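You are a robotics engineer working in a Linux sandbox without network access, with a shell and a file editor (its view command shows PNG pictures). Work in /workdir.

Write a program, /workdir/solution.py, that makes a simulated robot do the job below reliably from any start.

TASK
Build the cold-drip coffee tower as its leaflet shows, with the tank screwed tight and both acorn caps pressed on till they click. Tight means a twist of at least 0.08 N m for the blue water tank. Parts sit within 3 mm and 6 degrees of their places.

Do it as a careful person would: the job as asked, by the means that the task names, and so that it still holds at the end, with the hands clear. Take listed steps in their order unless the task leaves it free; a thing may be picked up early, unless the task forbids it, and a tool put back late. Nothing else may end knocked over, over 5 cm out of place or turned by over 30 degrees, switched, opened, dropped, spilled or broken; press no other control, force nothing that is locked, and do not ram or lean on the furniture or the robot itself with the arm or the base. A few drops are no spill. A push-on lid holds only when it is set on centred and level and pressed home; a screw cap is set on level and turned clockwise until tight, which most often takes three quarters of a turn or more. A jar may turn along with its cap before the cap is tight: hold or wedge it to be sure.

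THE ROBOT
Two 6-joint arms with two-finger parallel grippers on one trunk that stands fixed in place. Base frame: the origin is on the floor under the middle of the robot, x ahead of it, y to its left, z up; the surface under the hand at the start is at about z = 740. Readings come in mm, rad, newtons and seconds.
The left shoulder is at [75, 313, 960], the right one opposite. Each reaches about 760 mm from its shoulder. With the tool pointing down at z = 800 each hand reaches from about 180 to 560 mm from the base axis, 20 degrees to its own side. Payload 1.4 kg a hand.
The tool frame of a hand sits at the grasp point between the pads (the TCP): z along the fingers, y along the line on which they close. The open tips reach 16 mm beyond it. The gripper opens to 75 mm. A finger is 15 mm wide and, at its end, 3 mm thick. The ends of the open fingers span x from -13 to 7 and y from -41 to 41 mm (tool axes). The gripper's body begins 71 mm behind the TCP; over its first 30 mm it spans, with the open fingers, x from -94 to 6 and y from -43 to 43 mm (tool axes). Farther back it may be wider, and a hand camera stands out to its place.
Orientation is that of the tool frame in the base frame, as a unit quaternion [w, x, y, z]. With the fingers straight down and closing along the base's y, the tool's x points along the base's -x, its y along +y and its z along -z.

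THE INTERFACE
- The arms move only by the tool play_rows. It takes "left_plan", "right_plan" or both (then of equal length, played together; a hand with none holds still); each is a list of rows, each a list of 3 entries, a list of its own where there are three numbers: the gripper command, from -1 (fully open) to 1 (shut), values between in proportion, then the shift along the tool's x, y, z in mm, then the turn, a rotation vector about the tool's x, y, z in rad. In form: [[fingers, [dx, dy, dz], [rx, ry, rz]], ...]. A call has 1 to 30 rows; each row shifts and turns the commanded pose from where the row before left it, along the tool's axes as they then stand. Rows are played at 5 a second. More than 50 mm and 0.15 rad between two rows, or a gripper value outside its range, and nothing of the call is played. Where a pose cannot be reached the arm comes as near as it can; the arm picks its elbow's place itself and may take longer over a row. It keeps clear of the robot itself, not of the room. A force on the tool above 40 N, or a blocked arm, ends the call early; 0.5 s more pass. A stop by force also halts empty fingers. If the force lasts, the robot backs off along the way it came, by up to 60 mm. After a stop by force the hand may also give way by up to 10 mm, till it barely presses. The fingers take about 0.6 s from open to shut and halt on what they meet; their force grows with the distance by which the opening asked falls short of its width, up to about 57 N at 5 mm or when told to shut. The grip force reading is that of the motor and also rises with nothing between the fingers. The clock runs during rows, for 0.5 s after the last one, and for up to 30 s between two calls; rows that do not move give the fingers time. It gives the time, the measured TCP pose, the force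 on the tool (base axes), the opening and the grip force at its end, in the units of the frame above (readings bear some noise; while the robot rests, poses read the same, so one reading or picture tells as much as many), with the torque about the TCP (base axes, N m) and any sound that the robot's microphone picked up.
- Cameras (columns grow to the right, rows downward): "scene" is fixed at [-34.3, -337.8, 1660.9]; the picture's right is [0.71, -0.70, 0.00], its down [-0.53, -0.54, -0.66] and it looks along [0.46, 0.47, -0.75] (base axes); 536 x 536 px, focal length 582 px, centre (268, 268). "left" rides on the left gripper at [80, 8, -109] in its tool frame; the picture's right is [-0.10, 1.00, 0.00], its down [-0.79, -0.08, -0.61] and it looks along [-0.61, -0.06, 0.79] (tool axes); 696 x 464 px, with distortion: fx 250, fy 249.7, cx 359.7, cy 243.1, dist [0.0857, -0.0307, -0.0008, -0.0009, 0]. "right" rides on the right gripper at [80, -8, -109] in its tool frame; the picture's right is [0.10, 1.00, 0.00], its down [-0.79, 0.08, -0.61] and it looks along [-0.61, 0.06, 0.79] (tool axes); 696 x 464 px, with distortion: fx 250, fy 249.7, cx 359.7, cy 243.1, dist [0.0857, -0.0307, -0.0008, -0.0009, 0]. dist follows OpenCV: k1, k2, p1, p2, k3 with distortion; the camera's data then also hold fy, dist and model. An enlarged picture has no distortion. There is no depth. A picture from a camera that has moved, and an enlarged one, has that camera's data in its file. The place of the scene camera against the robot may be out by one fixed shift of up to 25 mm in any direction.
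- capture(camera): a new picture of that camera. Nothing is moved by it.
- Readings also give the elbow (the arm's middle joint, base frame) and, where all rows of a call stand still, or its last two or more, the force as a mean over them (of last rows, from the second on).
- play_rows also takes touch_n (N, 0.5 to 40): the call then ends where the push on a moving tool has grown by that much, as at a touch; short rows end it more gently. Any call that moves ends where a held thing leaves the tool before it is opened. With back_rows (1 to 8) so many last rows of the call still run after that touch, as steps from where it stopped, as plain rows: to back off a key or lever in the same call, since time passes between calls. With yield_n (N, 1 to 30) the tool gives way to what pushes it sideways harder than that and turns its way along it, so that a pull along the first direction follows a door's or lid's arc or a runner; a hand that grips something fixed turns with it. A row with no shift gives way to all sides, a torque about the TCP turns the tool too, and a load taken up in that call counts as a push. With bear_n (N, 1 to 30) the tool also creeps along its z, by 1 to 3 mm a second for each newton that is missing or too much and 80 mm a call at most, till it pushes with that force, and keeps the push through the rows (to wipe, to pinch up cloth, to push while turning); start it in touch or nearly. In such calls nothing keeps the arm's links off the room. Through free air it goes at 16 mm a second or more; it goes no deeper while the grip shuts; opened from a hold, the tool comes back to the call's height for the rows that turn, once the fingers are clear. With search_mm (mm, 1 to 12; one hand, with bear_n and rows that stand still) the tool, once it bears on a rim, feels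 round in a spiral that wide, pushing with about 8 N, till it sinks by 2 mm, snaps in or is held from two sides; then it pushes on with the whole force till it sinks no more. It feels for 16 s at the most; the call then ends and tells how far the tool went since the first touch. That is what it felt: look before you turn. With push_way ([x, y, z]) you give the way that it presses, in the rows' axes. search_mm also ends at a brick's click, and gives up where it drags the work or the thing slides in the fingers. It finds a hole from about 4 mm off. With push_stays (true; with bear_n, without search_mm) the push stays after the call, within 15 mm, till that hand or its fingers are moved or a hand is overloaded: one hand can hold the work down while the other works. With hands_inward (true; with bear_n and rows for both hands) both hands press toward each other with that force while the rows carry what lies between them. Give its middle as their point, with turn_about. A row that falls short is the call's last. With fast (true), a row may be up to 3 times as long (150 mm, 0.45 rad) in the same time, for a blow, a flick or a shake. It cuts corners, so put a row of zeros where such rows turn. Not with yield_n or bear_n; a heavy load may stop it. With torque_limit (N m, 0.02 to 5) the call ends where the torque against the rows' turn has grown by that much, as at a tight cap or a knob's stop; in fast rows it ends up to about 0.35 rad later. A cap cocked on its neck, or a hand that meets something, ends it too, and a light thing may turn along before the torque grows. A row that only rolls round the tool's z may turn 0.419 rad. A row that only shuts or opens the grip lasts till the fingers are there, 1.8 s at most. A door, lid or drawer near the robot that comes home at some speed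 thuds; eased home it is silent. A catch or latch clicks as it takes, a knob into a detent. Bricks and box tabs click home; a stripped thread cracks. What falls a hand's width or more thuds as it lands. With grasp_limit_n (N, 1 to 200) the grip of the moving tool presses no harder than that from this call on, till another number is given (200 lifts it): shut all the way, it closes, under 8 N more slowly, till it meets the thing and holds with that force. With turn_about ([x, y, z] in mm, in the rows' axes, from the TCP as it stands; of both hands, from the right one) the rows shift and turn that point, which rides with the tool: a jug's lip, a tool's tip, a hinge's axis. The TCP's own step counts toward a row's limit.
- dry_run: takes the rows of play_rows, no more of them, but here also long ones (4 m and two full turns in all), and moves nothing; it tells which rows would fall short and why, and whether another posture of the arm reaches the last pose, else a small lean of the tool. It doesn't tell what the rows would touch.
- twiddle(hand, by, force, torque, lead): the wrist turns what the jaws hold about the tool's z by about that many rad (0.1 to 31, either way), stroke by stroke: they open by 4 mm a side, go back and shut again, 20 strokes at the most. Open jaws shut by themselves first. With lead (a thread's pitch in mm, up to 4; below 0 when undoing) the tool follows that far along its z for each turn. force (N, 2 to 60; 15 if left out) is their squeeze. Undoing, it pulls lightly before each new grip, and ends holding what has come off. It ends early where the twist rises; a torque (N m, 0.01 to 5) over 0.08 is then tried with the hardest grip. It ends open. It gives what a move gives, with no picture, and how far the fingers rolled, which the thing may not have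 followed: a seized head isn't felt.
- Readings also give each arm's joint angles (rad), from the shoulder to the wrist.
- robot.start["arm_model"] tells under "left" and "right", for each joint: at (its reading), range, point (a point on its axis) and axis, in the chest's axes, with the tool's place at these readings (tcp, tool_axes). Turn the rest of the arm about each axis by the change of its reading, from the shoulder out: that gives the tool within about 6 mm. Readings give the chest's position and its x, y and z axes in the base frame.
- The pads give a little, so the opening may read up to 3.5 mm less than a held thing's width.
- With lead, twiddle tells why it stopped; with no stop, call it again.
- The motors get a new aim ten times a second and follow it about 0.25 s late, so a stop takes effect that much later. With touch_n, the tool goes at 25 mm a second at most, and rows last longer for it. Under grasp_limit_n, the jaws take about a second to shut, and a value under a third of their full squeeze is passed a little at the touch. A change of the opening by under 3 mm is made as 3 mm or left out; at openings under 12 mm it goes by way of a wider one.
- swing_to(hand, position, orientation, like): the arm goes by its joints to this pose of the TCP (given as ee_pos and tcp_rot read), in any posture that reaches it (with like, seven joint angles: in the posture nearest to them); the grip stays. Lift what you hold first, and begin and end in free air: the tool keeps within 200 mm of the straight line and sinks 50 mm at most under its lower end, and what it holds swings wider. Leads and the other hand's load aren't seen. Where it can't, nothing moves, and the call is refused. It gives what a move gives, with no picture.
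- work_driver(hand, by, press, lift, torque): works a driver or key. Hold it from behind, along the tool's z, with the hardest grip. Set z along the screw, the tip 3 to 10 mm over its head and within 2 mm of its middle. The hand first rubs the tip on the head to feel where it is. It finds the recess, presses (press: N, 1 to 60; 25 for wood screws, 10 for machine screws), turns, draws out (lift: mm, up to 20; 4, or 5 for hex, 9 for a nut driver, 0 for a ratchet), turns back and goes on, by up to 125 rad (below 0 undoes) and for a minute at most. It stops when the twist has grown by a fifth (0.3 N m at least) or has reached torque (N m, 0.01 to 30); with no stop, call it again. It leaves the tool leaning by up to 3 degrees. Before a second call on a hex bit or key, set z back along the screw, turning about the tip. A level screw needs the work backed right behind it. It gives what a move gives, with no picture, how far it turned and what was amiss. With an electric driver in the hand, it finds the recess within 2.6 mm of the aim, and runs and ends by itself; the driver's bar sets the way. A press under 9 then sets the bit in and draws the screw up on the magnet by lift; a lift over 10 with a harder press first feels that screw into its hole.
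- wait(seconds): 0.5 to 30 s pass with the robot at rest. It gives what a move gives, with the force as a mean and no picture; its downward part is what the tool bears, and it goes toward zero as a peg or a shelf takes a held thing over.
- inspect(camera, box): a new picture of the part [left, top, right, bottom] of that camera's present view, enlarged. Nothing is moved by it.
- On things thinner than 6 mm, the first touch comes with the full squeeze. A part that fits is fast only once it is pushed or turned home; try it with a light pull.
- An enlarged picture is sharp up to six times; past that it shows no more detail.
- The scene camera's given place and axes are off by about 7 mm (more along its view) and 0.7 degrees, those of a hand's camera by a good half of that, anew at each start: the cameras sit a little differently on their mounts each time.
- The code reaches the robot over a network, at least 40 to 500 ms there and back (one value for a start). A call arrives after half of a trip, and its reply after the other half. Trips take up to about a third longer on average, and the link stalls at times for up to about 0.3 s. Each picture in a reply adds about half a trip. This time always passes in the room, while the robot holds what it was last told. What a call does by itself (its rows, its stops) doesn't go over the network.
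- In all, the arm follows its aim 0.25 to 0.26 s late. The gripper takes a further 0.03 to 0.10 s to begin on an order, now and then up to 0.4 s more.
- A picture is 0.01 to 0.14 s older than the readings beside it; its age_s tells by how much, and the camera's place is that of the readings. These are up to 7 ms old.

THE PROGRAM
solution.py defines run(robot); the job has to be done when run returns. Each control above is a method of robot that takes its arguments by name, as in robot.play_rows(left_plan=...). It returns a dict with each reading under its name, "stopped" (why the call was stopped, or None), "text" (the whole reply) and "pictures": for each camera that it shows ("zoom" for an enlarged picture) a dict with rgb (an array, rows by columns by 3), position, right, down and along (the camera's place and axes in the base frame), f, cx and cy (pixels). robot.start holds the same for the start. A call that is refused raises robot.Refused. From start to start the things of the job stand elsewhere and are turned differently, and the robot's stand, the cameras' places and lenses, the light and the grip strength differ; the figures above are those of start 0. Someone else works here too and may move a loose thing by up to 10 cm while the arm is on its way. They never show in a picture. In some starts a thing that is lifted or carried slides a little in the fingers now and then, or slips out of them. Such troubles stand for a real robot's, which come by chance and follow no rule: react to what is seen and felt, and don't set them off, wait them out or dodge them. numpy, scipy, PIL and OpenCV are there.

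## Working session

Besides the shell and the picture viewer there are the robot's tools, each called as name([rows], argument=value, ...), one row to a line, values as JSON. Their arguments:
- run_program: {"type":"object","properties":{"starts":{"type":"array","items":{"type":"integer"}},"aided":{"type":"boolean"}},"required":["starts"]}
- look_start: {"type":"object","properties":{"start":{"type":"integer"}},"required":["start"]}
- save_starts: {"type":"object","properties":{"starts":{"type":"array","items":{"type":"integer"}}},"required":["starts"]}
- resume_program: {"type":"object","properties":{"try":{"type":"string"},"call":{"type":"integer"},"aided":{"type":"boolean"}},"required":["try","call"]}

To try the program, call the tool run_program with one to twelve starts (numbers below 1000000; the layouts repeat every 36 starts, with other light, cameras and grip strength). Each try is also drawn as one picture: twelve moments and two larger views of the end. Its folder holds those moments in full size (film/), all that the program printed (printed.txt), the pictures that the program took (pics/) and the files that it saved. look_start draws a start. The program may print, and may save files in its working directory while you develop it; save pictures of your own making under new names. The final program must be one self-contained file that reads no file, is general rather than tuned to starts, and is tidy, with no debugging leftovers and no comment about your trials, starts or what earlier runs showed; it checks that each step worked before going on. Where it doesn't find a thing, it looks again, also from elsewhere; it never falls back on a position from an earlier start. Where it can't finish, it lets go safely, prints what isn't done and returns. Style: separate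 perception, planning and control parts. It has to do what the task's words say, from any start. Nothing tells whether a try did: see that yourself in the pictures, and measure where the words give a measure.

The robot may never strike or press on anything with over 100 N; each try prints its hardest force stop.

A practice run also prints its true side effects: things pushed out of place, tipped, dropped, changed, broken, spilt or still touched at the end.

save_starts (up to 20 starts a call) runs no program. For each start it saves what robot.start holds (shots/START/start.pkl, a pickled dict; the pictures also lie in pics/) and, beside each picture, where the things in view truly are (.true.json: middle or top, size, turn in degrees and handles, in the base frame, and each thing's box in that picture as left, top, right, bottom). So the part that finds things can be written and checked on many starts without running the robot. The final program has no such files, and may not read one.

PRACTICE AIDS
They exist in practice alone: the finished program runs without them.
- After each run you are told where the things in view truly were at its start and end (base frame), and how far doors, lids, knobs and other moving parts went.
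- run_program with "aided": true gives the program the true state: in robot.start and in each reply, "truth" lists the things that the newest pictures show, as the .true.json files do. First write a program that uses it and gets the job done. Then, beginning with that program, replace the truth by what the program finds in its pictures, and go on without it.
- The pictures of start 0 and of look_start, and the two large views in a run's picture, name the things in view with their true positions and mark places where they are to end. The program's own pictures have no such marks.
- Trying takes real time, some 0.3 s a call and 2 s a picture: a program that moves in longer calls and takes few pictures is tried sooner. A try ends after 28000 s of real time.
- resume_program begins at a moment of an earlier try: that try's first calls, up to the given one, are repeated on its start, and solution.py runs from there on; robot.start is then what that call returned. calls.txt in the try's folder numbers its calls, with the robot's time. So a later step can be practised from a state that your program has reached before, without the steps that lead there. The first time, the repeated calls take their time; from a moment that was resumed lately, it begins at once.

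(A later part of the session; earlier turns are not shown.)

```bash
cd /workdir && cat src/20_* src/40_* src/41_*
```

```text
# ======================================================================================
# Shapes: each gives a signed distance and the edges that a camera sees on it
# ======================================================================================

def circle(radius, height, step, centre=(0, 0), start=0.0, sweep=2 * np.pi):
    """Rows of point and tangent along a level arc."""
    count = max(int(radius * sweep / step), int(2 * sweep))
    angle = start + (np.arange(count) + 0.5) * sweep / count
    cos, sin, zero = np.cos(angle), np.sin(angle), np.zeros(count)
    return np.c_[centre[0] + radius * cos, centre[1] + radius * sin, zero + height, -sin, cos, zero]


def segment(first, last, step):
    """Rows of point and tangent along a straight line."""
    span = np.subtract(last, first)
    count = max(int(norm(span) / step), 1)
    share = (np.arange(count)[:, None] + 0.5) / count
    return np.c_[first + share * span, np.tile(unit(span), (count, 1))]


def box_distance(*excesses):
    excess = np.stack(excesses, axis=-1)
    return norm(np.maximum(excess, 0)) + np.minimum(excess.max(axis=-1), 0)


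class Lathe:
    """A solid of revolution about z; the profile lists (radius, height) counter-clockwise.

    The rims are those corners of the profile that stand out when it is seen from above.
    """
    CELL = 0.25

    def __init__(self, profile, rims=(), clear=False):
        self.profile, self.rims, self.clear = np.array(profile, float), rims, clear
        self.radius, self.height = self.profile.max(axis=0)
        self.low = np.array([-self.radius, -self.radius, 0])
        self.high = np.array([self.radius, self.radius, self.height])
        spans = np.roll(self.profile, -1, axis=0) - self.profile
        self.normals = unit(np.c_[spans[:, 1], -spans[:, 0]])
        stations = [corner + share * span for corner, span in zip(self.profile, spans)
                    for share in np.arange(0, 1, 10 / norm(span))]
        self.skin = np.vstack([circle(radius, height, 10)[:, :3] for radius, height in stations if radius > 0])
        grid = np.stack(np.meshgrid(np.arange(0, self.radius + 1, self.CELL),
                                    np.arange(0, self.height + 1, self.CELL), indexing="ij"), axis=-1) + 1e-6
        self.table = np.full(grid.shape[:2], np.inf)
        inside = np.zeros(grid.shape[:2], bool)
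        for corner, span in zip(self.profile, spans):
            offset = grid - corner
            if corner[0] > 0 or span[0] > 0:
                share = np.clip(offset @ span / (span @ span), 0, 1)
                self.table = np.minimum(self.table, norm(offset - share[..., None] * span))
            if span[1]:
                share = offset[..., 1] / span[1]
                inside ^= (share > 0) & (share < 1) & (offset[..., 0] < share * span[0])
        self.table[inside] *= -1

    def distance(self, points):
        radius, height = np.hypot(points[..., 0], points[..., 1]), points[..., 2]
        near_radius, near_height = np.minimum(radius, self.radius), np.clip(height, 0, self.height)
        inner = self.table[np.rint(near_radius / self.CELL).astype(int), np.rint(near_height / self.CELL).astype(int)]
        outer = np.hypot(radius - near_radius, height - near_height)
        return np.where(outer > 0, np.hypot(outer, inner), inner)

    def top_edges(self, step):
        return np.vstack([circle(*self.profile[index], step) for index in self.rims])

    def edges(self, eye, step):
        eye_radius, eye_angle = np.hypot(eye[0], eye[1]) + 1e-9, np.arctan2(eye[1], eye[0])
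        rows = []
        for index, (radius, height) in enumerate(self.profile):
            before, after = self.normals[index - 1], self.normals[index]
            end = self.profile[(index + 1) % len(self.profile)]
            if radius > 0:
                ring = circle(radius, height, step)
                sight = np.c_[ring[:, :2] @ eye[:2] / radius - radius, eye[2] - ring[:, 2]]
                faces = (sight @ before > 0).astype(int) + (sight @ after > 0)
                crease = before @ after < (0.8 if max(before[1], after[1]) > 0.99 else 0.6)
                rows.append(ring[(faces == 1) | ((faces == 2) & crease)])
            if after[0] > 0.05:
                cos = (radius - after[1] * (eye[2] - height) / after[0]) / eye_radius
                for angle in eye_angle + np.arccos(cos) * np.array([-1, 1]) if abs(cos) < 1 else ():
                    out = np.array([np.cos(angle), np.sin(angle), 0])
                    rows.append(segment(radius * out + height * UP, end[0] * out + end[1] * UP, step))
        return np.vstack(rows)


class Plate:
    """A board with rounded corners; holes lie along x as (x, half width, depth, is square)."""
    clear = False

    def __init__(self, length, width, height, corner, holes=()):
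        self.height, self.corner, self.holes = height, corner, holes
        self.high = np.array([length / 2, width / 2, height])
        self.low = self.high * [-1, -1, 0]
        self.radius = norm(self.high[:2])
        self.skin = np.vstack([self.rim(0.0, 10), self.rim(height, 10)])[:, :3]

    def distance(self, points):
        x, y, z = np.moveaxis(points, -1, 0)
        inner = self.high[:2] - self.corner
        rim = box_distance(np.abs(x) - inner[0], np.abs(y) - inner[1]) - self.corner
        result = box_distance(rim, np.abs(z - self.height / 2) - self.height / 2)
        for centre, half, depth, square in self.holes:
            wall = half - (np.maximum(np.abs(x - centre), np.abs(y)) if square else np.hypot(x - centre, y))
            result = np.maximum(result, wall if depth >= self.height else np.minimum(wall, z - self.height + depth))
        return result

    def rim(self, height, step):
        rows = []
        centres = (self.high[:2] - self.corner) * np.array([[1, 1], [-1, 1], [-1, -1], [1, -1]])
        for quarter, centre in enumerate(centres):
            angle = quarter * np.pi / 2
            out = self.corner * np.array([np.cos(angle), np.sin(angle)])
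            rows.append(circle(self.corner, height, step, centre, angle, np.pi / 2))
            rows.append(segment([*(centres[quarter - 1] + out), height], [*(centre + out), height], step))
        return np.vstack(rows)

    def top_edges(self, step):
        rows = [self.rim(self.height, 1.5 * step)]
        for centre, half, _, square in self.holes:
            if square:
                corners = [[centre + x * half, y * half, self.height] for x, y in ((1, 1), (-1, 1), (-1, -1), (1, -1))]
                rows += [segment(corners[k - 1], corners[k], step) for k in range(4)]
            else:
                rows.append(circle(half, self.height, step, (centre, 0)))
        return np.vstack(rows)

    def edges(self, eye, step):
        foot = self.rim(0.0, 3 * step)
        facing = np.sum(np.cross(foot[:, 3:], UP) * (eye - foot[:, :3]), axis=1) > 0
        return np.vstack([self.top_edges(step), foot[facing]])


class Convex:
    """The convex hull of some corners, with points strewn over its skin."""
    clear = False

    def __init__(self, corners, step=9.0):
        corners = np.array(corners, float)
        hull = ConvexHull(corners)
        self.low, self.high = corners.min(axis=0), corners.max(axis=0)
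        self.planes = np.unique(hull.equations.round(6), axis=0)
        shares = np.array([(a, b, 24 - a - b) for a in range(25) for b in range(25 - a)]) / 24
        points = np.vstack([corners, *(shares @ corners[hull.simplices])])
        self.skin = points[np.unique(np.rint(points / step), axis=0, return_index=True)[1]]
        self.skin = np.unique(np.vstack([corners, self.skin]), axis=0)

    def distance(self, points):
        return (points @ self.planes[:, :3].T + self.planes[:, 3]).max(axis=-1)


def cuboid(xs, ys, zs, step=12.0):
    return Convex(list(itertools.product(xs, ys, zs)), step)


class Padded:
    """A shape grown by a margin."""

    def __init__(self, shape, margin):
        self.shape, self.margin, self.low, self.high = shape, margin, shape.low - margin, shape.high + margin

    def distance(self, points):
        return self.shape.distance(points) - self.margin


class Wire:
    """Bare lines, each given by its corners."""

    def __init__(self, lines):
        self.lines = lines

    def edges(self, _eye, step):
        return np.vstack([segment(first, last, step) for line in self.lines for first, last in zip(line, line[1:])])


class Keyed(Lathe):
    """A solid of revolution with a square shank of some half width between two heights."""

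    def __init__(self, profile, rims, half, low, high):
        super().__init__(profile, rims)
        self.shank = cuboid((-half, half), (-half, half), (low, high))
        corners = [(half, half), (-half, half), (-half, -half), (half, -half)]
        self.wire = Wire([[(*corners[k - 1], low), (*corners[k], low), (*corners[k], high)] for k in range(4)])

    def distance(self, points):
        return np.minimum(super().distance(points), self.shank.distance(points))

    def edges(self, eye, step):
        return np.vstack([super().edges(eye, step), self.wire.edges(eye, step)])


def hidden(points, eye, solids):
    """Which points are screened from the eye by any of the (shape, pose) solids."""
    result = np.zeros(len(points), bool)
    for shape, frame in solids:
        local = inverse(frame)
        start = apply(local, points)
        ray = apply(local, eye) - start
        length = norm(ray)
        ray = ray / length[:, None] + 1e-9
        bounds = np.sort([(shape.low - start) / ray, (shape.high - start) / ray], axis=0)
        at, leave = np.maximum(bounds[0].max(axis=1), 0.8), np.minimum(bounds[1].min(axis=1), length)
        live = np.nonzero((at < leave) & ~result)[0]
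        while len(live):
            gap = shape.distance(start[live] + at[live, None] * ray[live])
            result[live[gap < -0.2]] = True
            at[live] += np.maximum(gap, 1.2)
            live = live[(gap >= -0.2) & (at[live] < leave[live])]
    return result


# ======================================================================================
# Perception: bodies with uncertain poses, fitted to the edges in the hand cameras' pictures
# ======================================================================================

class Body:
    """Something that rests on a parent, off its resting pose by deviation (in units of its spread)."""

    def __init__(self, name="", shape=None):
        self.name, self.shape = name, shape
        self.parent, self.rest, self.spread, self.deviation = None, np.eye(4), np.zeros((6, 6)), np.zeros(6)

    def settle(self, frame, spread, parent=None, axes=None):
        """Rests it at a pose; the spread (3 in mm, 3 in degrees) holds in its own axes, or in those given."""
        self.parent, self.deviation = parent, np.zeros(6)
        self.rest = inverse(parent.pose) @ frame if parent else frame
        self.spread = np.diag(np.multiply(spread, [1, 1, 1, DEG, DEG, DEG]))
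        if axes is not None:
            self.spread = adjoint(inverse(frame) @ axes) @ self.spread

    @property
    def pose(self):
        step = self.spread @ self.deviation
        local = self.rest @ pose(step[:3], step[3:])
        return self.parent.pose @ local if self.parent else local

    @property
    def position(self):
        return self.pose[:3, 3]

    def twists(self):
        """The twist about the base origin that each unit of deviation gives."""
        return adjoint(self.pose) @ self.spread

    def lineage(self):
        return [self] + (self.parent.lineage() if self.parent else [])


class Hand(Body):
    """Where a tool truly is: on its stand, by the joint readings plus their offsets, sag under weight and play."""
    PLAY = np.array([0.12, 0.08, 0.08, 0.13, 0.13, 0.13]) * DEG
    WEIGHT_CENTRE = (-35.0, 0.0, -100.0)

    def __init__(self, name, start):
        super().__init__(name)
        self.spread = np.diag(self.PLAY)
        self.stand, self.offsets, self.sag, self.lens = np.eye(4), np.zeros(6), np.zeros(6), 1.0
        self.read(start)
        picture = start["pictures"][name]
        axes = Rotation.from_matrix(np.c_[picture["right"], picture["down"], picture["along"]]).as_matrix()
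        self.mount = inverse(forward(name, self.joints)) @ pose(picture["position"], axes)

    def read(self, reply):
        turn = Rotation.from_quat(np.roll(reply[f"{self.name}_tcp_rot"], -1)).as_matrix()
        self.joints = solve_joints(self.name, pose(reply[f"{self.name}_ee_pos"], turn))[0]
        self.opening = reply[f"{self.name}_width"]

    def levers(self, joints):
        """The lever (m) of the gripper's weight about each joint."""
        tool, points, axes = chain(self.name, joints)
        return np.cross(apply(tool, self.WEIGHT_CENTRE) - points, axes)[:, 2] / 1000

    def error(self, joints):
        """True joint angles less read ones."""
        return self.offsets + self.sag * self.levers(joints) + self.spread @ self.deviation

    @property
    def true_joints(self):
        return self.joints + self.error(self.joints)

    @property
    def pose(self):
        return self.stand @ forward(self.name, self.true_joints)

    def joint_twists(self):
        _, points, axes = chain(self.name, self.true_joints)
        return adjoint(self.stand) @ np.vstack([np.cross(points, axes).T, axes.T])

    def twists(self):
        return self.joint_twists() @ self.spread

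    def pieces(self, opening):
        """The gripper's solids in tool axes."""
        fingers = [(piece, pose((0, side * opening / 2, 0))) for side in FINGERS for piece in FINGERS[side]]
        return fingers + [(piece, np.eye(4)) for piece in PALM] + [(CAMERA_CASE, self.mount)]

    def solids(self):
        """The solids of the gripper and of the arm's links."""
        tool, points, axes = chain(self.name, self.true_joints)
        ways = unit(np.diff(points[1:5], axis=0))
        links = [pose(point, np.c_[way, axes[1], np.cross(way, axes[1])]) for point, way in zip(points[1:], ways)]
        pieces = [(shape, tool @ frame) for shape, frame in self.pieces(self.opening)]
        return [(shape, self.stand @ frame) for shape, frame in [*pieces, *zip(LINKS, links)]]

    def joints_for(self, tool):
        """The readings at which the tool truly has a pose, and the room that they leave to the arm's limits."""
        joints, room = solve_joints(self.name, inverse(self.stand) @ tool)
        joints = joints - self.error(joints - self.error(joints))
        return joints, min(room, *(joints - JOINT_LOW), *(JOINT_HIGH - joints))

    def at(self, joints, opening=None):
        """A copy of this hand in another posture."""
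        other = copy.copy(self)
        other.joints, other.opening = joints, self.opening if opening is None else opening
        return other


class View:
    """An undistorted picture from the camera on a hand."""

    def __init__(self, picture, hand):
        self.image, self.hand, self.nominal_focal = np.ascontiguousarray(picture["rgb"]), hand, picture["f"]
        self.centre = np.array([picture["cx"], picture["cy"]]) - 0.5
        self.size = np.array(self.image.shape[1::-1])

    @property
    def focal(self):
        return self.nominal_focal * self.hand.lens

    @property
    def camera(self):
        return self.hand.pose @ self.hand.mount

    def rays(self, pixels):
        return np.c_[(pixels - self.centre) / self.focal, np.ones(len(pixels))]

    def free_of_gripper(self):
        """A mask of the pixels that the hand's own gripper doesn't cover."""
        mask = np.ones(self.image.shape[:2], np.uint8)
        for shape, frame in self.hand.pieces(self.hand.opening):
            local = apply(inverse(self.hand.mount) @ frame, shape.skin)
            local = local[local[:, 2] > 10]
            if len(local):
                outline = cv2.convexHull((local[:, :2] / local[:, 2:] * self.focal + self.centre).astype(np.int32))
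                cv2.fillConvexPoly(mask, outline, 0)
        return cv2.erode(mask, np.ones((9, 9), np.uint8))


def edge_field(image, floor):
    """For each pixel the doubled angle of its gradient, as a vector that nears length 1 above the floor."""
    smooth = cv2.GaussianBlur(image.astype(np.float32), (0, 0), 0.7)
    dx, dy = (cv2.Sobel(smooth, -1, x, 1 - x, scale=1 / 8) for x in (1, 0))
    xx, yy, xy = (cv2.transform(product, np.ones((1, 3))) for product in (dx * dx, dy * dy, dx * dy))
    power = xx + yy
    power += cv2.GaussianBlur(power, (0, 0), 2.5) + np.float32(floor ** 2)
    return cv2.merge([(xx - yy) / power, 2 * xy / power])


def doubled(normals):
    return np.c_[normals[:, 0] ** 2 - normals[:, 1] ** 2, 2 * normals[:, 0] * normals[:, 1]].astype(np.float32)


class Outline:
    """Points on those edges of a body that a view should show."""
    MOST_POINTS = 200
    FAINTEST = 1.5

    def __init__(self, view, body, solids):
        self.view, self.body = view, body
        frame, camera = body.pose, view.camera
        eye = apply(inverse(frame), camera[:3, 3])
        rows = body.shape.edges(eye, max(1.2, 3 * norm(eye) / view.focal))
        local = apply(inverse(camera) @ frame, rows[:, :3])
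        pixels = local[:, :2] / np.maximum(local[:, 2:], 1e-3) * view.focal + view.centre
        rows = rows[np.all((pixels > 5) & (pixels < view.size - 6), axis=1)]
        rows = rows[~hidden(apply(frame, rows[:, :3]), camera[:3, 3], solids)]
        self.rows = rows[np.linspace(0, len(rows) - 1, min(len(rows), self.MOST_POINTS)).astype(int)]
        self.tolerance = np.hypot(0.6, 0.2 * view.focal / np.median(norm(local)))

    def project(self, free=()):
        """Pixels and normals of the points, and how the pixels move with the deviations of the free bodies."""
        frame, camera = self.body.pose, inverse(self.view.camera)
        points = apply(frame, self.rows[:, :3])
        local = apply(camera, points)
        slopes = local[:, :2] / local[:, 2:]
        by_shift = (camera[:2, :3] - slopes[..., None] * camera[2, :3]) * self.view.focal / local[:, 2:, None]
        tangents = unit(np.einsum("nij,nj->ni", by_shift, self.rows[:, 3:] @ frame[:3, :3].T))
        twists = np.zeros((6, len(free), 6))
        for index, body in enumerate(free):
            sign = (body in self.body.lineage()) - (body is self.view.hand)
            if sign:
                twists[:, index] = sign * body.twists()
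        moves = np.concatenate([by_shift, np.cross(points[:, None], by_shift)], axis=2) @ twists.reshape(6, -1)
        return slopes * self.view.focal + self.view.centre, tangents[:, ::-1] * [-1, 1], moves

    def offsets(self, pixels, normals, reach):
        """How far (px) along each normal the likeliest edge lies in the picture; infinite where none does."""
        along = np.arange(-int(reach) - 4, int(reach) + 5)
        spots = (pixels[:, None, None] + along[:, None] * normals[:, None, None]
                 + np.arange(-2, 3)[:, None, None] * (normals[:, ::-1] * [1, -1])[:, None, None])
        strips = cv2.remap(self.view.image, spots.reshape(len(pixels), -1, 2).astype(np.float32), None, cv2.INTER_LINEAR,
                           borderMode=cv2.BORDER_REPLICATE).reshape(len(pixels), 5, -1, 3).astype(np.float32)
        strips = (strips[:, :, :-2] + 2 * strips[:, :, 1:-1] + strips[:, :, 2:]) / 4
        profile = strips.mean(axis=1)
        slope = norm(profile[:, 2:] - profile[:, :-2]) / 2
        askew = norm(strips[:, 4] + strips[:, 3] - strips[:, 1] - strips[:, 0])[:, 2:-2] / 6
        before, peak, after, along = slope[:, :-2], slope[:, 1:-1], slope[:, 2:], along[3:-3]
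        is_edge = (peak > before) & (peak >= after) & (peak > self.FAINTEST) & (peak > 1.7 * askew)
        merit = is_edge * peak ** 0.7 * np.exp(-1.5 * (along / reach) ** 2)
        exact = along + (before - after) / 2 / np.minimum(before - 2 * peak + after, -1e-6)
        return np.take_along_axis(np.where(is_edge, exact, np.inf), merit.argmax(axis=1)[:, None], axis=1)[:, 0]

    def matches(self):
        """For each point, whether the picture has an edge there."""
        return np.abs(self.offsets(*self.project()[:2], 3 * self.tolerance)) < 1.2 * self.tolerance


class Fit:
    """Moves the free bodies, within their spreads, till the outlines lie on the pictures' edges."""
    FEWEST_POINTS = 8
    SURE = 0.55

    def __init__(self, free):
        self.free, self.outlines = free, []
        self.information = np.eye(6 * len(free))

    def nudge(self, step):
        for body, part in zip(self.free, step.reshape(-1, 6)):
            body.deviation = body.deviation + part

    def add(self, views, bodies, solids, search=False):
        outlines = [Outline(view, body, solids) for view in views for body in bodies]
        outlines = [outline for outline in outlines if len(outline.rows) >= self.FEWEST_POINTS]
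        self.outlines = self.outlines + outlines
        if outlines and search:
            self.search(outlines)
            self.refine((4, 3, 2))

    def search(self, outlines):
        """Tries a grid over the three ways in which some outlines are least sure, and takes the best."""
        views = list(dict.fromkeys(outline.view for outline in outlines))
        field = np.hstack([edge_field(view.image, 2 * Outline.FAINTEST) for view in views])
        pixels, normals, moves = map(np.concatenate, zip(*(outline.project(self.free) for outline in outlines)))
        pixels[:, 0] += np.concatenate([[views.index(outline.view) * outline.view.size[0]] * len(outline.rows)
                                        for outline in outlines])
        few = slice(None, None, 1 + len(pixels) // 220)
        pixels, normals, moves = pixels[few], doubled(normals[few]), moves[few]
        root = np.linalg.cholesky(np.linalg.inv(self.information))
        _, sizes, ways = np.linalg.svd((moves @ root).reshape(2 * len(pixels), -1), full_matrices=False)
        sizes, ways = sizes[:3] / np.sqrt(len(pixels)) + 1e-6, ways[:3] @ root.T
        pitch = next(pitch for pitch in 2.5 * 1.2 ** np.arange(60) if np.prod(2 * (3 * sizes // pitch) + 1) < 5000)
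        centres, spans = np.zeros((1, 3)), 3 * sizes
        while pitch > 1.2:
            steps = [np.arange(-(span // pitch), span // pitch + 1) * pitch for span in spans]
            tries = (centres[:, None] + np.stack(np.meshgrid(*steps), axis=-1).reshape(-1, 3) / sizes).reshape(-1, 3)
            spots = pixels + (tries @ (moves @ ways.T).reshape(-1, 3).T).reshape(len(tries), -1, 2)
            found = cv2.remap(cv2.GaussianBlur(field, (0, 0), 0.45 * pitch), spots.astype(np.float32), None, cv2.INTER_LINEAR)
            merit = found.reshape(len(tries), -1) @ normals.ravel() * np.exp(-norm(tries) ** 2 / 40)
            centres, spans, pitch = tries[np.argsort(-merit)[:60]], np.minimum(spans, pitch / 2), pitch / 2
        self.nudge(centres[0] @ ways)

    def search_wider(self, body, views, screens):
        """Seeks a poorly fitted body, with all that rests on it, over a wider range; keeps a clearly better fit."""
        group = list(dict.fromkeys(outline.body for outline in self.outlines if body in outline.body.lineage()))
        support = self.support(*group)
        if support < self.SURE and self.count(*group) >= 4 * self.FEWEST_POINTS:
            outlines, spread, deviations = self.outlines, body.spread, [other.deviation for other in self.free]
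            self.outlines = [outline for outline in outlines if outline.body not in group]
            body.spread = 4 * spread
            for member in [body, *group]:
                member.deviation = np.zeros(6)
            self.refine((2,))
            self.add(views, group, screens(), search=True)
            self.redraw(views, group, screens())
            if self.support(*group) < max(support + 0.1, 0.8 * self.SURE):
                self.outlines, body.spread = outlines, spread
                for other, deviation in zip(self.free, deviations):
                    other.deviation = deviation

    def redraw(self, views, bodies, solids):
        """Works out anew which edges the bodies show where they now are, and fits again."""
        self.outlines = [outline for outline in self.outlines if outline.body not in bodies]
        self.add(views, bodies, solids)
        self.refine((4, 3, 2, 2))

    def refine(self, reaches):
        for reach in reaches:
            self.information = np.eye(len(self.information))
            pull = -np.concatenate([body.deviation for body in self.free])
            for outline in self.outlines:
                pixels, normals, moves = outline.project(self.free)
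                misses = outline.offsets(pixels, normals, reach * outline.tolerance) / outline.tolerance
                found = np.isfinite(misses)
                rows, misses = np.einsum("ni,nij->nj", normals, moves)[found] / outline.tolerance, misses[found]
                weights = min(1.0, 40 / len(pixels)) / (1 + (2.5 * misses / reach) ** 2)
                self.information += rows.T @ (rows * weights[:, None])
                pull += rows.T @ (misses * weights)
            self.nudge(np.linalg.solve(self.information, pull))

    def count(self, *bodies):
        return sum(len(outline.rows) for outline in self.outlines if outline.body in bodies)

    def support(self, *bodies):
        """The share of the bodies' edge points that the pictures bear out; few points count for less."""
        matches = sum(outline.matches().sum() for outline in self.outlines if outline.body in bodies)
        return matches / (self.count(*bodies) + self.FEWEST_POINTS)
```

```bash
cd /workdir && cat src/43_* src/44_* src/50_*
```

```text
class Finder:
    """Proposes places for upright shapes from maps of the edges that many views agree on at each height."""
    CELL, LEVEL = 1.25, 3.0

    def __init__(self, views, low, high):
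        self.views, self.low = views, np.array(low, float)
        self.size = tuple(int(span / self.CELL) for span in np.subtract(high, low))
        self.masks = [view.free_of_gripper() for view in views]
        self.maps = {}

    def edge_map(self, level):
        if level not in self.maps:
            total, weight = 0.0, 0.3
            for view, mask in zip(self.views, self.masks):
                camera = inverse(view.camera)
                lens = np.array([[view.focal, 0, view.centre[0]], [0, view.focal, view.centre[1]], [0, 0, 1]])
                warp = lens @ np.c_[camera[:3, :2] * self.CELL, apply(camera, [*self.low, level * self.LEVEL])]
                image, seen = (cv2.warpPerspective(source, warp, self.size, flags=cv2.INTER_LINEAR | cv2.WARP_INVERSE_MAP)
                               for source in (view.image, mask))
                eye = view.camera[:3, 3] - [*self.low, level * self.LEVEL]
                x, y = (((np.arange(self.size[k]) * self.CELL - eye[k]) / eye[2]).astype(np.float32) for k in (0, 1))
                share = cv2.erode(seen, np.ones((7, 7), np.uint8)) / (1 + (x ** 2 + y[:, None] ** 2) ** 2)
                total = total + edge_field(image, 2 * Outline.FAINTEST) * share[..., None]
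                weight = weight + share
            self.maps[level] = (total / weight[..., None]).astype(np.float16)
        return self.maps[level].astype(np.float32)

    def merits(self, rows):
        """For each cell, how well the edge rows (point and tangent about the origin) lie on the maps there."""
        half = int(np.abs(rows[:, :2]).max() / self.CELL) + 2
        levels, total = np.rint(rows[:, 2] / self.LEVEL), 0.0
        for level in np.unique(levels):
            some = rows[levels == level]
            stamp = np.zeros((2 * half + 1, 2 * half + 1, 2), np.float32)
            cells = np.rint(some[:, :2] / self.CELL).astype(int) + half
            np.add.at(stamp, (cells[:, 1], cells[:, 0]), -doubled(some[:, 3:5]))
            total = total + cv2.matchTemplate(cv2.copyMakeBorder(self.edge_map(level), *[half] * 4, 0), stamp, cv2.TM_CCORR)
        return total / len(rows)

    def propose(self, shape, foot, count):
        """The likeliest poses of a shape whose foot is at a given height."""
        rows = shape.top_edges(self.CELL)
        best, yaws = np.full(self.size[::-1], -1.0), np.zeros(self.size[::-1])
        for yaw in np.arange(0, np.pi, 3.5 / shape.radius) if isinstance(shape, Plate) else [0.0]:
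            frame = pose(foot * UP, yaw * UP)
            merits = self.merits(np.c_[apply(frame, rows[:, :3]), rows[:, 3:] @ frame[:3, :3].T])
            yaws[merits > best] = yaw
            best = np.maximum(best, merits)
        frames = []
        for _ in range(count):
            cell = cv2.minMaxLoc(best)[3]
            frames.append(pose([*(self.low + np.multiply(cell, self.CELL)), foot], yaws[cell[::-1]] * UP))
            cv2.circle(best, cell, 5, -1, -1)
        return frames


class Setback(Exception):
    """A step didn't come out as planned."""


class Scene:
    """What is known of the table: the things of the kit, the tower so far and the fixed surroundings."""
    # For each thing that can be found by itself: its foot's height over the table, and the support that proves it.
    FINDABLE = {"base": (0, 0.5), "round-hole shelf": (12, 0.6), "square-hole shelf": (12, 0.6), "rack": (0, 0.5),
                "block": (0, 0.45), "cork pad": (12, 0.32), "carafe": (0, 0.35), "funnel": (0, 0.45), "collar": (0, 0.45),
                "cup": (0, 0.3), "filter": (0, 0.33), "dish": (0, 0.36), "valve": (9, 0.36), "tank": (30, 0.3),
                "lid": (0, 0.37), "acorn cap": (0, 0.42)}
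    WALL_Y = 700.0

    def __init__(self, hands):
        self.hands, self.things, self.tower = hands, [], {}
        self.fixtures = [(cuboid((200, 1200), (-900, 900), (600, TABLE_Z), 500), np.eye(4)),
                         (cuboid((-500, 1200), (self.WALL_Y, 900), (0, 2000), 500), np.eye(4))]

    def named(self, name):
        return [thing for thing in self.things if thing.name == name]

    def loose(self, name):
        return [thing for thing in self.named(name) if thing not in self.tower.values()]

    def held_by(self, hand):
        return [thing for thing in self.things if thing.parent is hand]

    def screens(self):
        """All that a camera can't see through."""
        solids = [(thing.shape, thing.pose) for thing in self.things if not thing.shape.clear]
        return solids + [solid for hand in self.hands.values() for solid in hand.solids()]

    def stand(self, thing, frame, doubt=2.0):
        """Notes that a thing stands upright at a pose, with a doubt (mm, degrees) as to where on the table."""
        thing.settle(upright(frame), (doubt, doubt, 0.5, 0, 0, doubt * isinstance(thing.shape, Plate)))
        if thing not in self.things:
            self.things.append(thing)

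    def seat(self, name, end):
        """Where a part belongs, and the part of the tower that takes it."""
        part = PARTS[name]
        hosts = [(host, at) for (kind, at), host in self.tower.items() if kind == part.host and at * end >= 0]
        mouths = [apply(host.pose, (0 if at else end * POST_X, 0, part.seat + part.entry)) for host, at in hosts]
        along = mouths[0] - mouths[1] if len(hosts) == 2 else hosts[0][0].pose[:3, 0]
        return pose(np.mean(mouths, axis=0) - part.entry * UP, np.arctan2(along[1], along[0]) * UP), hosts[0][0]

    def straighten(self):
        """Expects the tower to stand plumb where its base was last seen, with each part within the play of its seat."""
        for step, thing in self.tower.items():
            if thing.name == "base":
                self.stand(thing, shifted(thing.pose, (TABLE_Z - thing.position[2]) * UP))
            else:
                seat, host = self.seat(*step)
                thing.settle(seat, (PLAY, PLAY, 0.4, 0.5, 0.5, 0.7 * bool(PARTS[thing.name].period)), host)

    @staticmethod
    def examine(views, name, frame, doubt):
        """Fits an upright thing near a pose to the views; gives its support and its body."""
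        body = Body(name, SHAPES[name])
        body.settle(frame, (doubt, doubt, 0.5, 0, 0, 2 * isinstance(body.shape, Plate)))
        fit = Fit([body])
        for view in views:
            fit.add([view], [body], view.hand.solids() + ([] if body.shape.clear else [(body.shape, frame)]))
        fit.refine((4, 3, 2))
        support = fit.support(body)
        body.deviation[2] = 0
        return support, body

    def sightings(self, finder, name):
        """The things of a kind that the finder's views show, the surest first."""
        foot, proof = self.FINDABLE[name]
        frames = finder.propose(SHAPES[name], TABLE_Z + foot, 8 if name == "acorn cap" else 3)
        found = sorted((self.examine(finder.views, name, frame, 3) for frame in frames), key=lambda option: -option[0])
        return [body for support, body in found if support > proof]

    def take_stock(self, views):
        """Looks for all that is still missing of the kit, and gives the names of what isn't found."""
        finder, missing = Finder(views, (250, -340), (850, 730)), []
        for name in self.FINDABLE:
            wanted = 1 + (name == "acorn cap") - len(self.named(name))
            for body in self.sightings(finder, name) if wanted else []:
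                if wanted and all(norm(body.position - thing.position) > 10 for thing in self.named(name)):
                    self.stand(body, body.pose)
                    wanted -= 1
            missing += [name] * wanted
        return missing

    def add_posts(self, views):
        """Puts the posts into the rack, two of a kind to each end, the way round that the views bear out."""
        rack, options = self.named("rack")[0], []
        for way in (1, -1):
            posts = [self.examine(views, name, rack.pose @ pose((way * along, 0, foot)), 1.5) for name, along, foot in RACKED]
            options.append((sum(support for support, _ in posts), posts))
        for _, post in max(options, key=lambda option: option[0])[1]:
            self.stand(post, post.pose)

    def add_holders(self):
        """Adds what the cork and the shelves lie on, and turns the valve's hidden square as its block is turned."""
        cork, lower, upper, valve, block = (self.named(name)[0] for name in (
            "cork pad", "round-hole shelf", "square-hole shelf", "valve", "block"))
        tray = pose([*(lower.position + upper.position)[:2] / 2, TABLE_Z], lower.pose[:3, :3])
        self.fixtures += [(piece, tray) for piece in TRAY] + [(CORK_STAND, pose([*cork.position[:2], TABLE_Z]))]
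        self.stand(valve, pose(valve.position, block.pose[:3, :3]))

    def begin_tower(self):
        """Makes the base the tower's first part, with its end 1 to the left."""
        base = self.tower["base", 0] = self.named("base")[0]
        self.stand(base, pose(base.position, yaw_of(base.pose) % np.pi * UP))

    def add_leaflet(self, spots):
        """Adds the leaflet as a slab: the leaning plane that holds the most spots of texture behind the kit."""
        spots = spots[np.all((spots > (600, -60, TABLE_Z + 30)) & (spots < (1050, self.WALL_Y - 40, 1050)), axis=1)]
        triples = spots[np.random.default_rng(0).integers(len(spots), size=(500, 3))]
        normals = unit(np.cross(triples[:, 1] - triples[:, 0], triples[:, 2] - triples[:, 0]))
        on_plane = np.abs(np.einsum("nmi,ni->nm", spots - triples[:, :1], normals)) < 5
        spots = spots[on_plane[np.argmax(on_plane.sum(axis=1) * (np.abs(normals[:, 0]) > 0.6))]]
        normal = np.linalg.svd(spots - spots.mean(axis=0), full_matrices=False)[2][2]
        normal *= np.sign(normal[0])
        level = unit(np.cross(UP, normal))
        frame = pose(spots.mean(axis=0), np.c_[normal, level, np.cross(normal, level)])
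        low, high = np.percentile(apply(inverse(frame), spots), (0.5, 99.5), axis=0)
        self.fixtures.append((cuboid((0, 60), (low[1] - 40, high[1] + 40), (-300, high[2] + 60), 500), frame))


class Eyes:
    """Takes pictures with the hand cameras and brings the scene into line with them."""

    def __init__(self, robot, scene):
        self.robot, self.scene = robot, scene

    def view(self, hand, box):
        return View(self.robot.inspect(camera=hand.name, box=box)["pictures"]["zoom"], hand)

    def close_up(self, hand, points):
        """An enlarged view that takes in the points."""
        lens = self.robot.start["pictures"][hand.name]
        size = np.array(lens["rgb"].shape[1::-1])
        local = apply(inverse(hand.pose @ hand.mount), points)
        pixels = local[:, :2] / np.maximum(local[:, 2:], 20) * lens["f"] + (lens["cx"], lens["cy"])
        margin = 22 * lens["f"] / np.median(norm(local))
        half = size / 2 * np.clip(np.max((np.ptp(pixels, axis=0) + 2 * margin) / size), 1 / 5.5, 1)
        centre = np.clip((pixels.min(axis=0) + pixels.max(axis=0)) / 2, half, size - half)
        return self.view(hand, np.rint([*(centre - half), *(centre + half)]).astype(int).tolist())

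    def look(self, hands, points, groups):
        """Fits groups of bodies, each sought as one, to close-ups of the points; the first group places the cameras."""
        views, bodies = [self.close_up(hand, points) for hand in hands], sum(groups, [])
        fit = Fit(list(dict.fromkeys([*hands, *(link for body in bodies for link in body.lineage())])))
        for view in views:
            fit.add([view], groups[0], self.scene.screens(), search=True)
        for group in groups[1:]:
            fit.add(views, group, self.scene.screens(), search=True)
        fit.redraw(views, bodies, self.scene.screens())
        for body in bodies:
            fit.search_wider(body, views, self.scene.screens)
        return fit


# ======================================================================================
# Planning: grips, postures and paths that keep clear of the scene
# ======================================================================================

STANDOFF, LIFT, HOVER = 55.0, 50.0, 16.0
JAW_GAP = 7.0


def backed_off(tool, distance=STANDOFF):
    return tool @ pose((0, 0, -distance))


def open_width(thing):
    return min(PARTS[thing.name].width + 2 * JAW_GAP, FULL_OPENING)


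def tip_height(name, grip):
    """How high over a part's foot the fingertips end with a grip on it."""
    return min(apply(grip, FINGERS[side][0].skin + (0, side * PARTS[name].width / 2, 0))[:, 2].min() for side in FINGERS)


def drop_height(name, grip):
    """How far above its seat a part has to be let go because the fingers can't follow it."""
    return max(PARTS[name].rim + 1 - tip_height(name, grip), 0.0)


class Station(NamedTuple):
    """A place at which a thing is taken or let go, and how far it goes straight up from there."""
    frame: np.ndarray
    rise: float
    in_tower: bool = False


class Planner:
    """Plans for one hand in the scene as it stands; bodies to ignore are no obstacles."""
    LEAST_ROOM = 0.05
    WIDE_BERTH, ARM_MARGIN = 25.0, 35.0
    RAISED = np.array([-0.1, 1.35, 0.9])

    def __init__(self, scene, hand, ignore=()):
        self.scene, self.hand = scene, hand
        self.load = [apply(inverse(hand.pose) @ thing.pose, thing.shape.skin)
                     for thing in scene.held_by(hand) if thing not in ignore]
        self.obstacles = scene.fixtures + [(thing.shape, thing.pose) for thing in scene.things
                                           if thing.parent is not hand and thing not in ignore]
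        other = scene.hands[OTHER[hand.name]]
        if other not in ignore:
            self.avoid(other)

    def avoid(self, hand, margin=ARM_MARGIN):
        self.obstacles += [(Padded(shape, margin), frame) for shape, frame in hand.solids()]

    def skin(self, joints, opening=None):
        """Points all over the arm and its load."""
        hand = self.hand.at(joints, opening)
        return np.vstack([apply(frame, shape.skin) for shape, frame in hand.solids()]
                         + [apply(hand.pose, points) for points in self.load])

    def gaps(self, points, extra=()):
        """How far each point is from the nearest obstacle, up to a wide berth."""
        gaps = np.full(len(points), self.WIDE_BERTH)
        low, high = points.min(axis=0), points.max(axis=0)
        for shape, frame in [*self.obstacles, *extra]:
            centre = apply(frame, (shape.low + shape.high) / 2)
            half = np.abs(frame[:3, :3]) @ (shape.high - shape.low) / 2 + self.WIDE_BERTH
            if np.all(centre + half > low) and np.all(centre - half < high):
                near = np.nonzero(np.all(np.abs(points - centre) < half, axis=1))[0]
                gaps[near] = np.minimum(gaps[near], shape.distance(apply(inverse(frame), points[near])))
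        return gaps

    def strain(self, tools):
        """What it costs the arm to take all these poses; infinite if it can't."""
        joints, rooms = zip(*map(self.hand.joints_for, tools))
        if min(rooms) < self.LEAST_ROOM:
            return np.inf
        return 60 * max(0.22 - min(rooms), 0) ** 2 + 0.6 * (joints[0][4] - np.pi / 2) ** 2 + 0.25 * joints[0][5] ** 2

    def crowding(self, tool, opening, extra):
        """What it costs that the open hand comes near other things on its way to a pose; infinite if it touches."""
        cost = 0.0
        for distance in (0, STANDOFF / 2, STANDOFF):
            points = self.skin(self.hand.joints_for(backed_off(tool, distance))[0], opening)
            wanted = np.clip(0.13 * (norm(points - apply(tool, PINCH)) - opening / 2), 1.5, 20)
            share = np.min(self.gaps(points, extra) / wanted)
            if share < 0.3:
                return np.inf
            cost = max(cost, 8 * max(1 - share, 0) ** 2)
        return cost

    def best_turn(self, thing, grip, station):
        """The cost and the tool's pose for the turn of a thing at a station that suits a grip best."""
        top = station.frame[:3, 3] + station.rise * UP
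        frame = shifted(station.frame, station.in_tower * (drop_height(thing.name, grip) + 1) * UP)
        extra = [] if thing.parent is self.hand else [(thing.shape, frame)]
        turns = np.arange(0, 6.28, PARTS[thing.name].period or 12 * DEG)
        tools = np.array([frame @ pose(turn=angle * UP) @ grip for angle in turns])
        tools = tools[solve_joints(self.hand.name, tools)[1] > -0.15]
        strains = [self.strain([tool, shifted(tool, top - frame[:3, 3]), backed_off(tool)]) for tool in tools]
        best = (np.inf, None)
        for index in np.argsort(strains):
            if strains[index] < best[0]:
                cost = strains[index] + self.crowding(tools[index], open_width(thing), extra)
                best = min(best, (cost, tools[index]), key=lambda option: option[0])
        return best

    def best_grip(self, thing, destination=None):
        """The tool's pose for taking a thing so that it can be brought to a station; None if there is none."""
        best = (np.inf, None)
        for cost, grip in sorted(grips_for(thing.name), key=lambda option: option[0]):
            if cost < best[0]:
                taking, tool = self.best_turn(thing, grip, Station(thing.pose, LIFT))
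                cost += taking
                if destination and cost < best[0]:
                    cost += self.best_turn(thing, grip, destination)[0]
                best = min(best, (cost, tool), key=lambda option: option[0])
        return best[1]

    def free_spots(self, thing):
        """Stations on the table with room around them for a thing, the roomiest and nearest to the left arm first."""
        spots = np.array(list(itertools.product(range(360, 600, 20), range(-140, 640, 20), [TABLE_Z + 8.0])))
        room = np.min([shape.distance(apply(inverse(frame), spots)) for shape, frame in self.obstacles[1:]], axis=0)
        room -= thing.shape.radius
        merits = np.minimum(room, 40) - 0.1 * norm(spots - SHOULDER["left"]) - 0.1 * norm(spots - thing.position)
        return [Station(pose(spots[index] - 8 * UP), LIFT) for index in np.argsort(-merits) if room[index] > 12]

    def hook(self, shelf, pull):
        """The pose in which the shut fingertips reach into a shelf's middle hole to draw it along; None if there is none."""
        best = (np.inf, None)
        for tilt, swing in itertools.product(np.arange(20, 56, 5) * DEG, np.arange(-30, 31, 10) * DEG):
            tool = tool_pose(shelf.position + 3 * UP, tilt, bearing(self.hand.name, shelf.position) + swing) @ pose((-5, 0, -16))
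            cost = self.strain([tool, shifted(tool, 30 * UP), shifted(tool, pull)]) + tilt ** 2
            if cost < best[0]:
                cost += sum(self.crowding(shifted(tool, share * pull), 0, []) for share in (0, 0.5, 1))
                best = min(best, (cost, tool), key=lambda option: option[0])
        return best[1]

    def swing(self, thing, way):
        """How far the hand can circle a thing that it holds, counter-clockwise (way 1) or clockwise (-1)."""
        angle = 0.0
        while abs(angle) < 100 * DEG:
            tool = turned(self.hand.pose, (angle + way * 5 * DEG) * UP, thing.position)
            if self.strain([tool]) > 1.5 or self.crowding(tool, open_width(thing), []) > 1:
                break
            angle += way * 5 * DEG
        return angle

    def path(self, goal):
        """The shortest of some ways by raised postures to the goal's joints that keeps its distance."""
        ends = (self.hand.joints, goal)
        tips = [forward(self.hand.name, joints)[:3, 3] for joints in ends]
        slack = [self.gaps(self.skin(joints)).min() for joints in ends]

        @functools.cache
        def margin(first, last):
            least = np.inf
            for joints in np.linspace(first, last, int(travel(np.subtract(last, first)) / 25) + 2):
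                tip = forward(self.hand.name, joints)[:3, 3]
                wanted = min(self.WIDE_BERTH, *(0.7 * gap - 1 + 0.15 * norm(tip - end) for gap, end in zip(slack, tips)))
                least = min(least, self.gaps(self.skin(joints)).min() - wanted)
                if least < -10:
                    break
            return least

        def detours(joints):
            raised = np.r_[joints[0], self.RAISED, joints[4:]]
            return ([joints + share * (raised - joints) for share in (0, 0.25, 0.55, 1)]
                    + [joints - [0, angle, 0, 0, 0, 0] for angle in (0.1, 0.22, 0.4)])

        routes = [[ends[0], first, last, goal] for first, last in itertools.product(*map(detours, ends))]
        best = (-10.0, None)
        for route in sorted(routes, key=lambda route: sum(map(travel, np.diff(route, axis=0)))):
            least = min(margin(tuple(first), tuple(last)) for first, last in zip(route, route[1:]))
            best = max(best, (least, route[1:]), key=lambda option: option[0])
            if least >= 0:
                break
        return best[1]

    def watch_post(self, points, screens, other_eye):
        """The joints from which this hand's camera best sees the points, across the sight of another eye."""
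        centre, options = points.mean(axis=0), []
        for swing, dip, distance in itertools.product(np.arange(-60, 61, 15) * DEG, np.array([15, 28, 40]) * DEG, (270, 340, 430)):
            heading = bearing(self.hand.name, centre) + swing
            eye = centre - distance * tool_pose(centre, np.pi / 2 - dip, heading)[:3, 2]
            tool = tool_pose(eye, 57 * DEG - dip, heading) @ pose(-self.hand.mount[:3, 3])
            alike = unit(eye - centre) @ unit(other_eye - centre)
            cost = self.strain([tool]) + 3 * alike ** 2 + distance / 300 - dip
            if np.isfinite(cost):
                options.append((cost + 4 * hidden(points, eye, screens).mean(), self.hand.joints_for(tool)[0]))
        options.sort(key=lambda option: option[0])
        return next((joints for _, joints in options if self.gaps(self.skin(joints)).min() >= self.WIDE_BERTH), None)


def grips_for(name):
    """Ways to hold a part: what each costs, and the tool's pose in the part's frame.

    The jaws close level, but a board may also be pinched by two opposite edges, with the hand leaning across it.
    """
    part, board = PARTS[name], isinstance(SHAPES[name], Plate)
    tilts = np.arange(-45, 46, 15) if board else np.arange(10, 81, 5)
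    leans = np.array([0, -7, 7, -13, 13] if board else [0]) * DEG
    headings = np.arange(0, part.period, 15 * DEG) if part.period and not board else [0.0]
    for tilt, lean, heading, (rank, tips) in itertools.product(tilts * DEG, leans, headings, enumerate(part.tips)):
        grip = pose(turn=(lean, 0, 0)) @ tool_pose((0, 0, 0), tilt, heading) @ pose(-PINCH)
        lowest = min(apply(grip, FINGERS[side][0].skin + (0, side * part.width / 2, 0))[:, 2].min() for side in FINGERS)
        if not board or bool(lean) == bool(rank):
            yield 1.5 * tilt ** 2 + 3 * abs(lean) + 0.3 * rank, shifted(grip, (tips - lowest) * UP)
```

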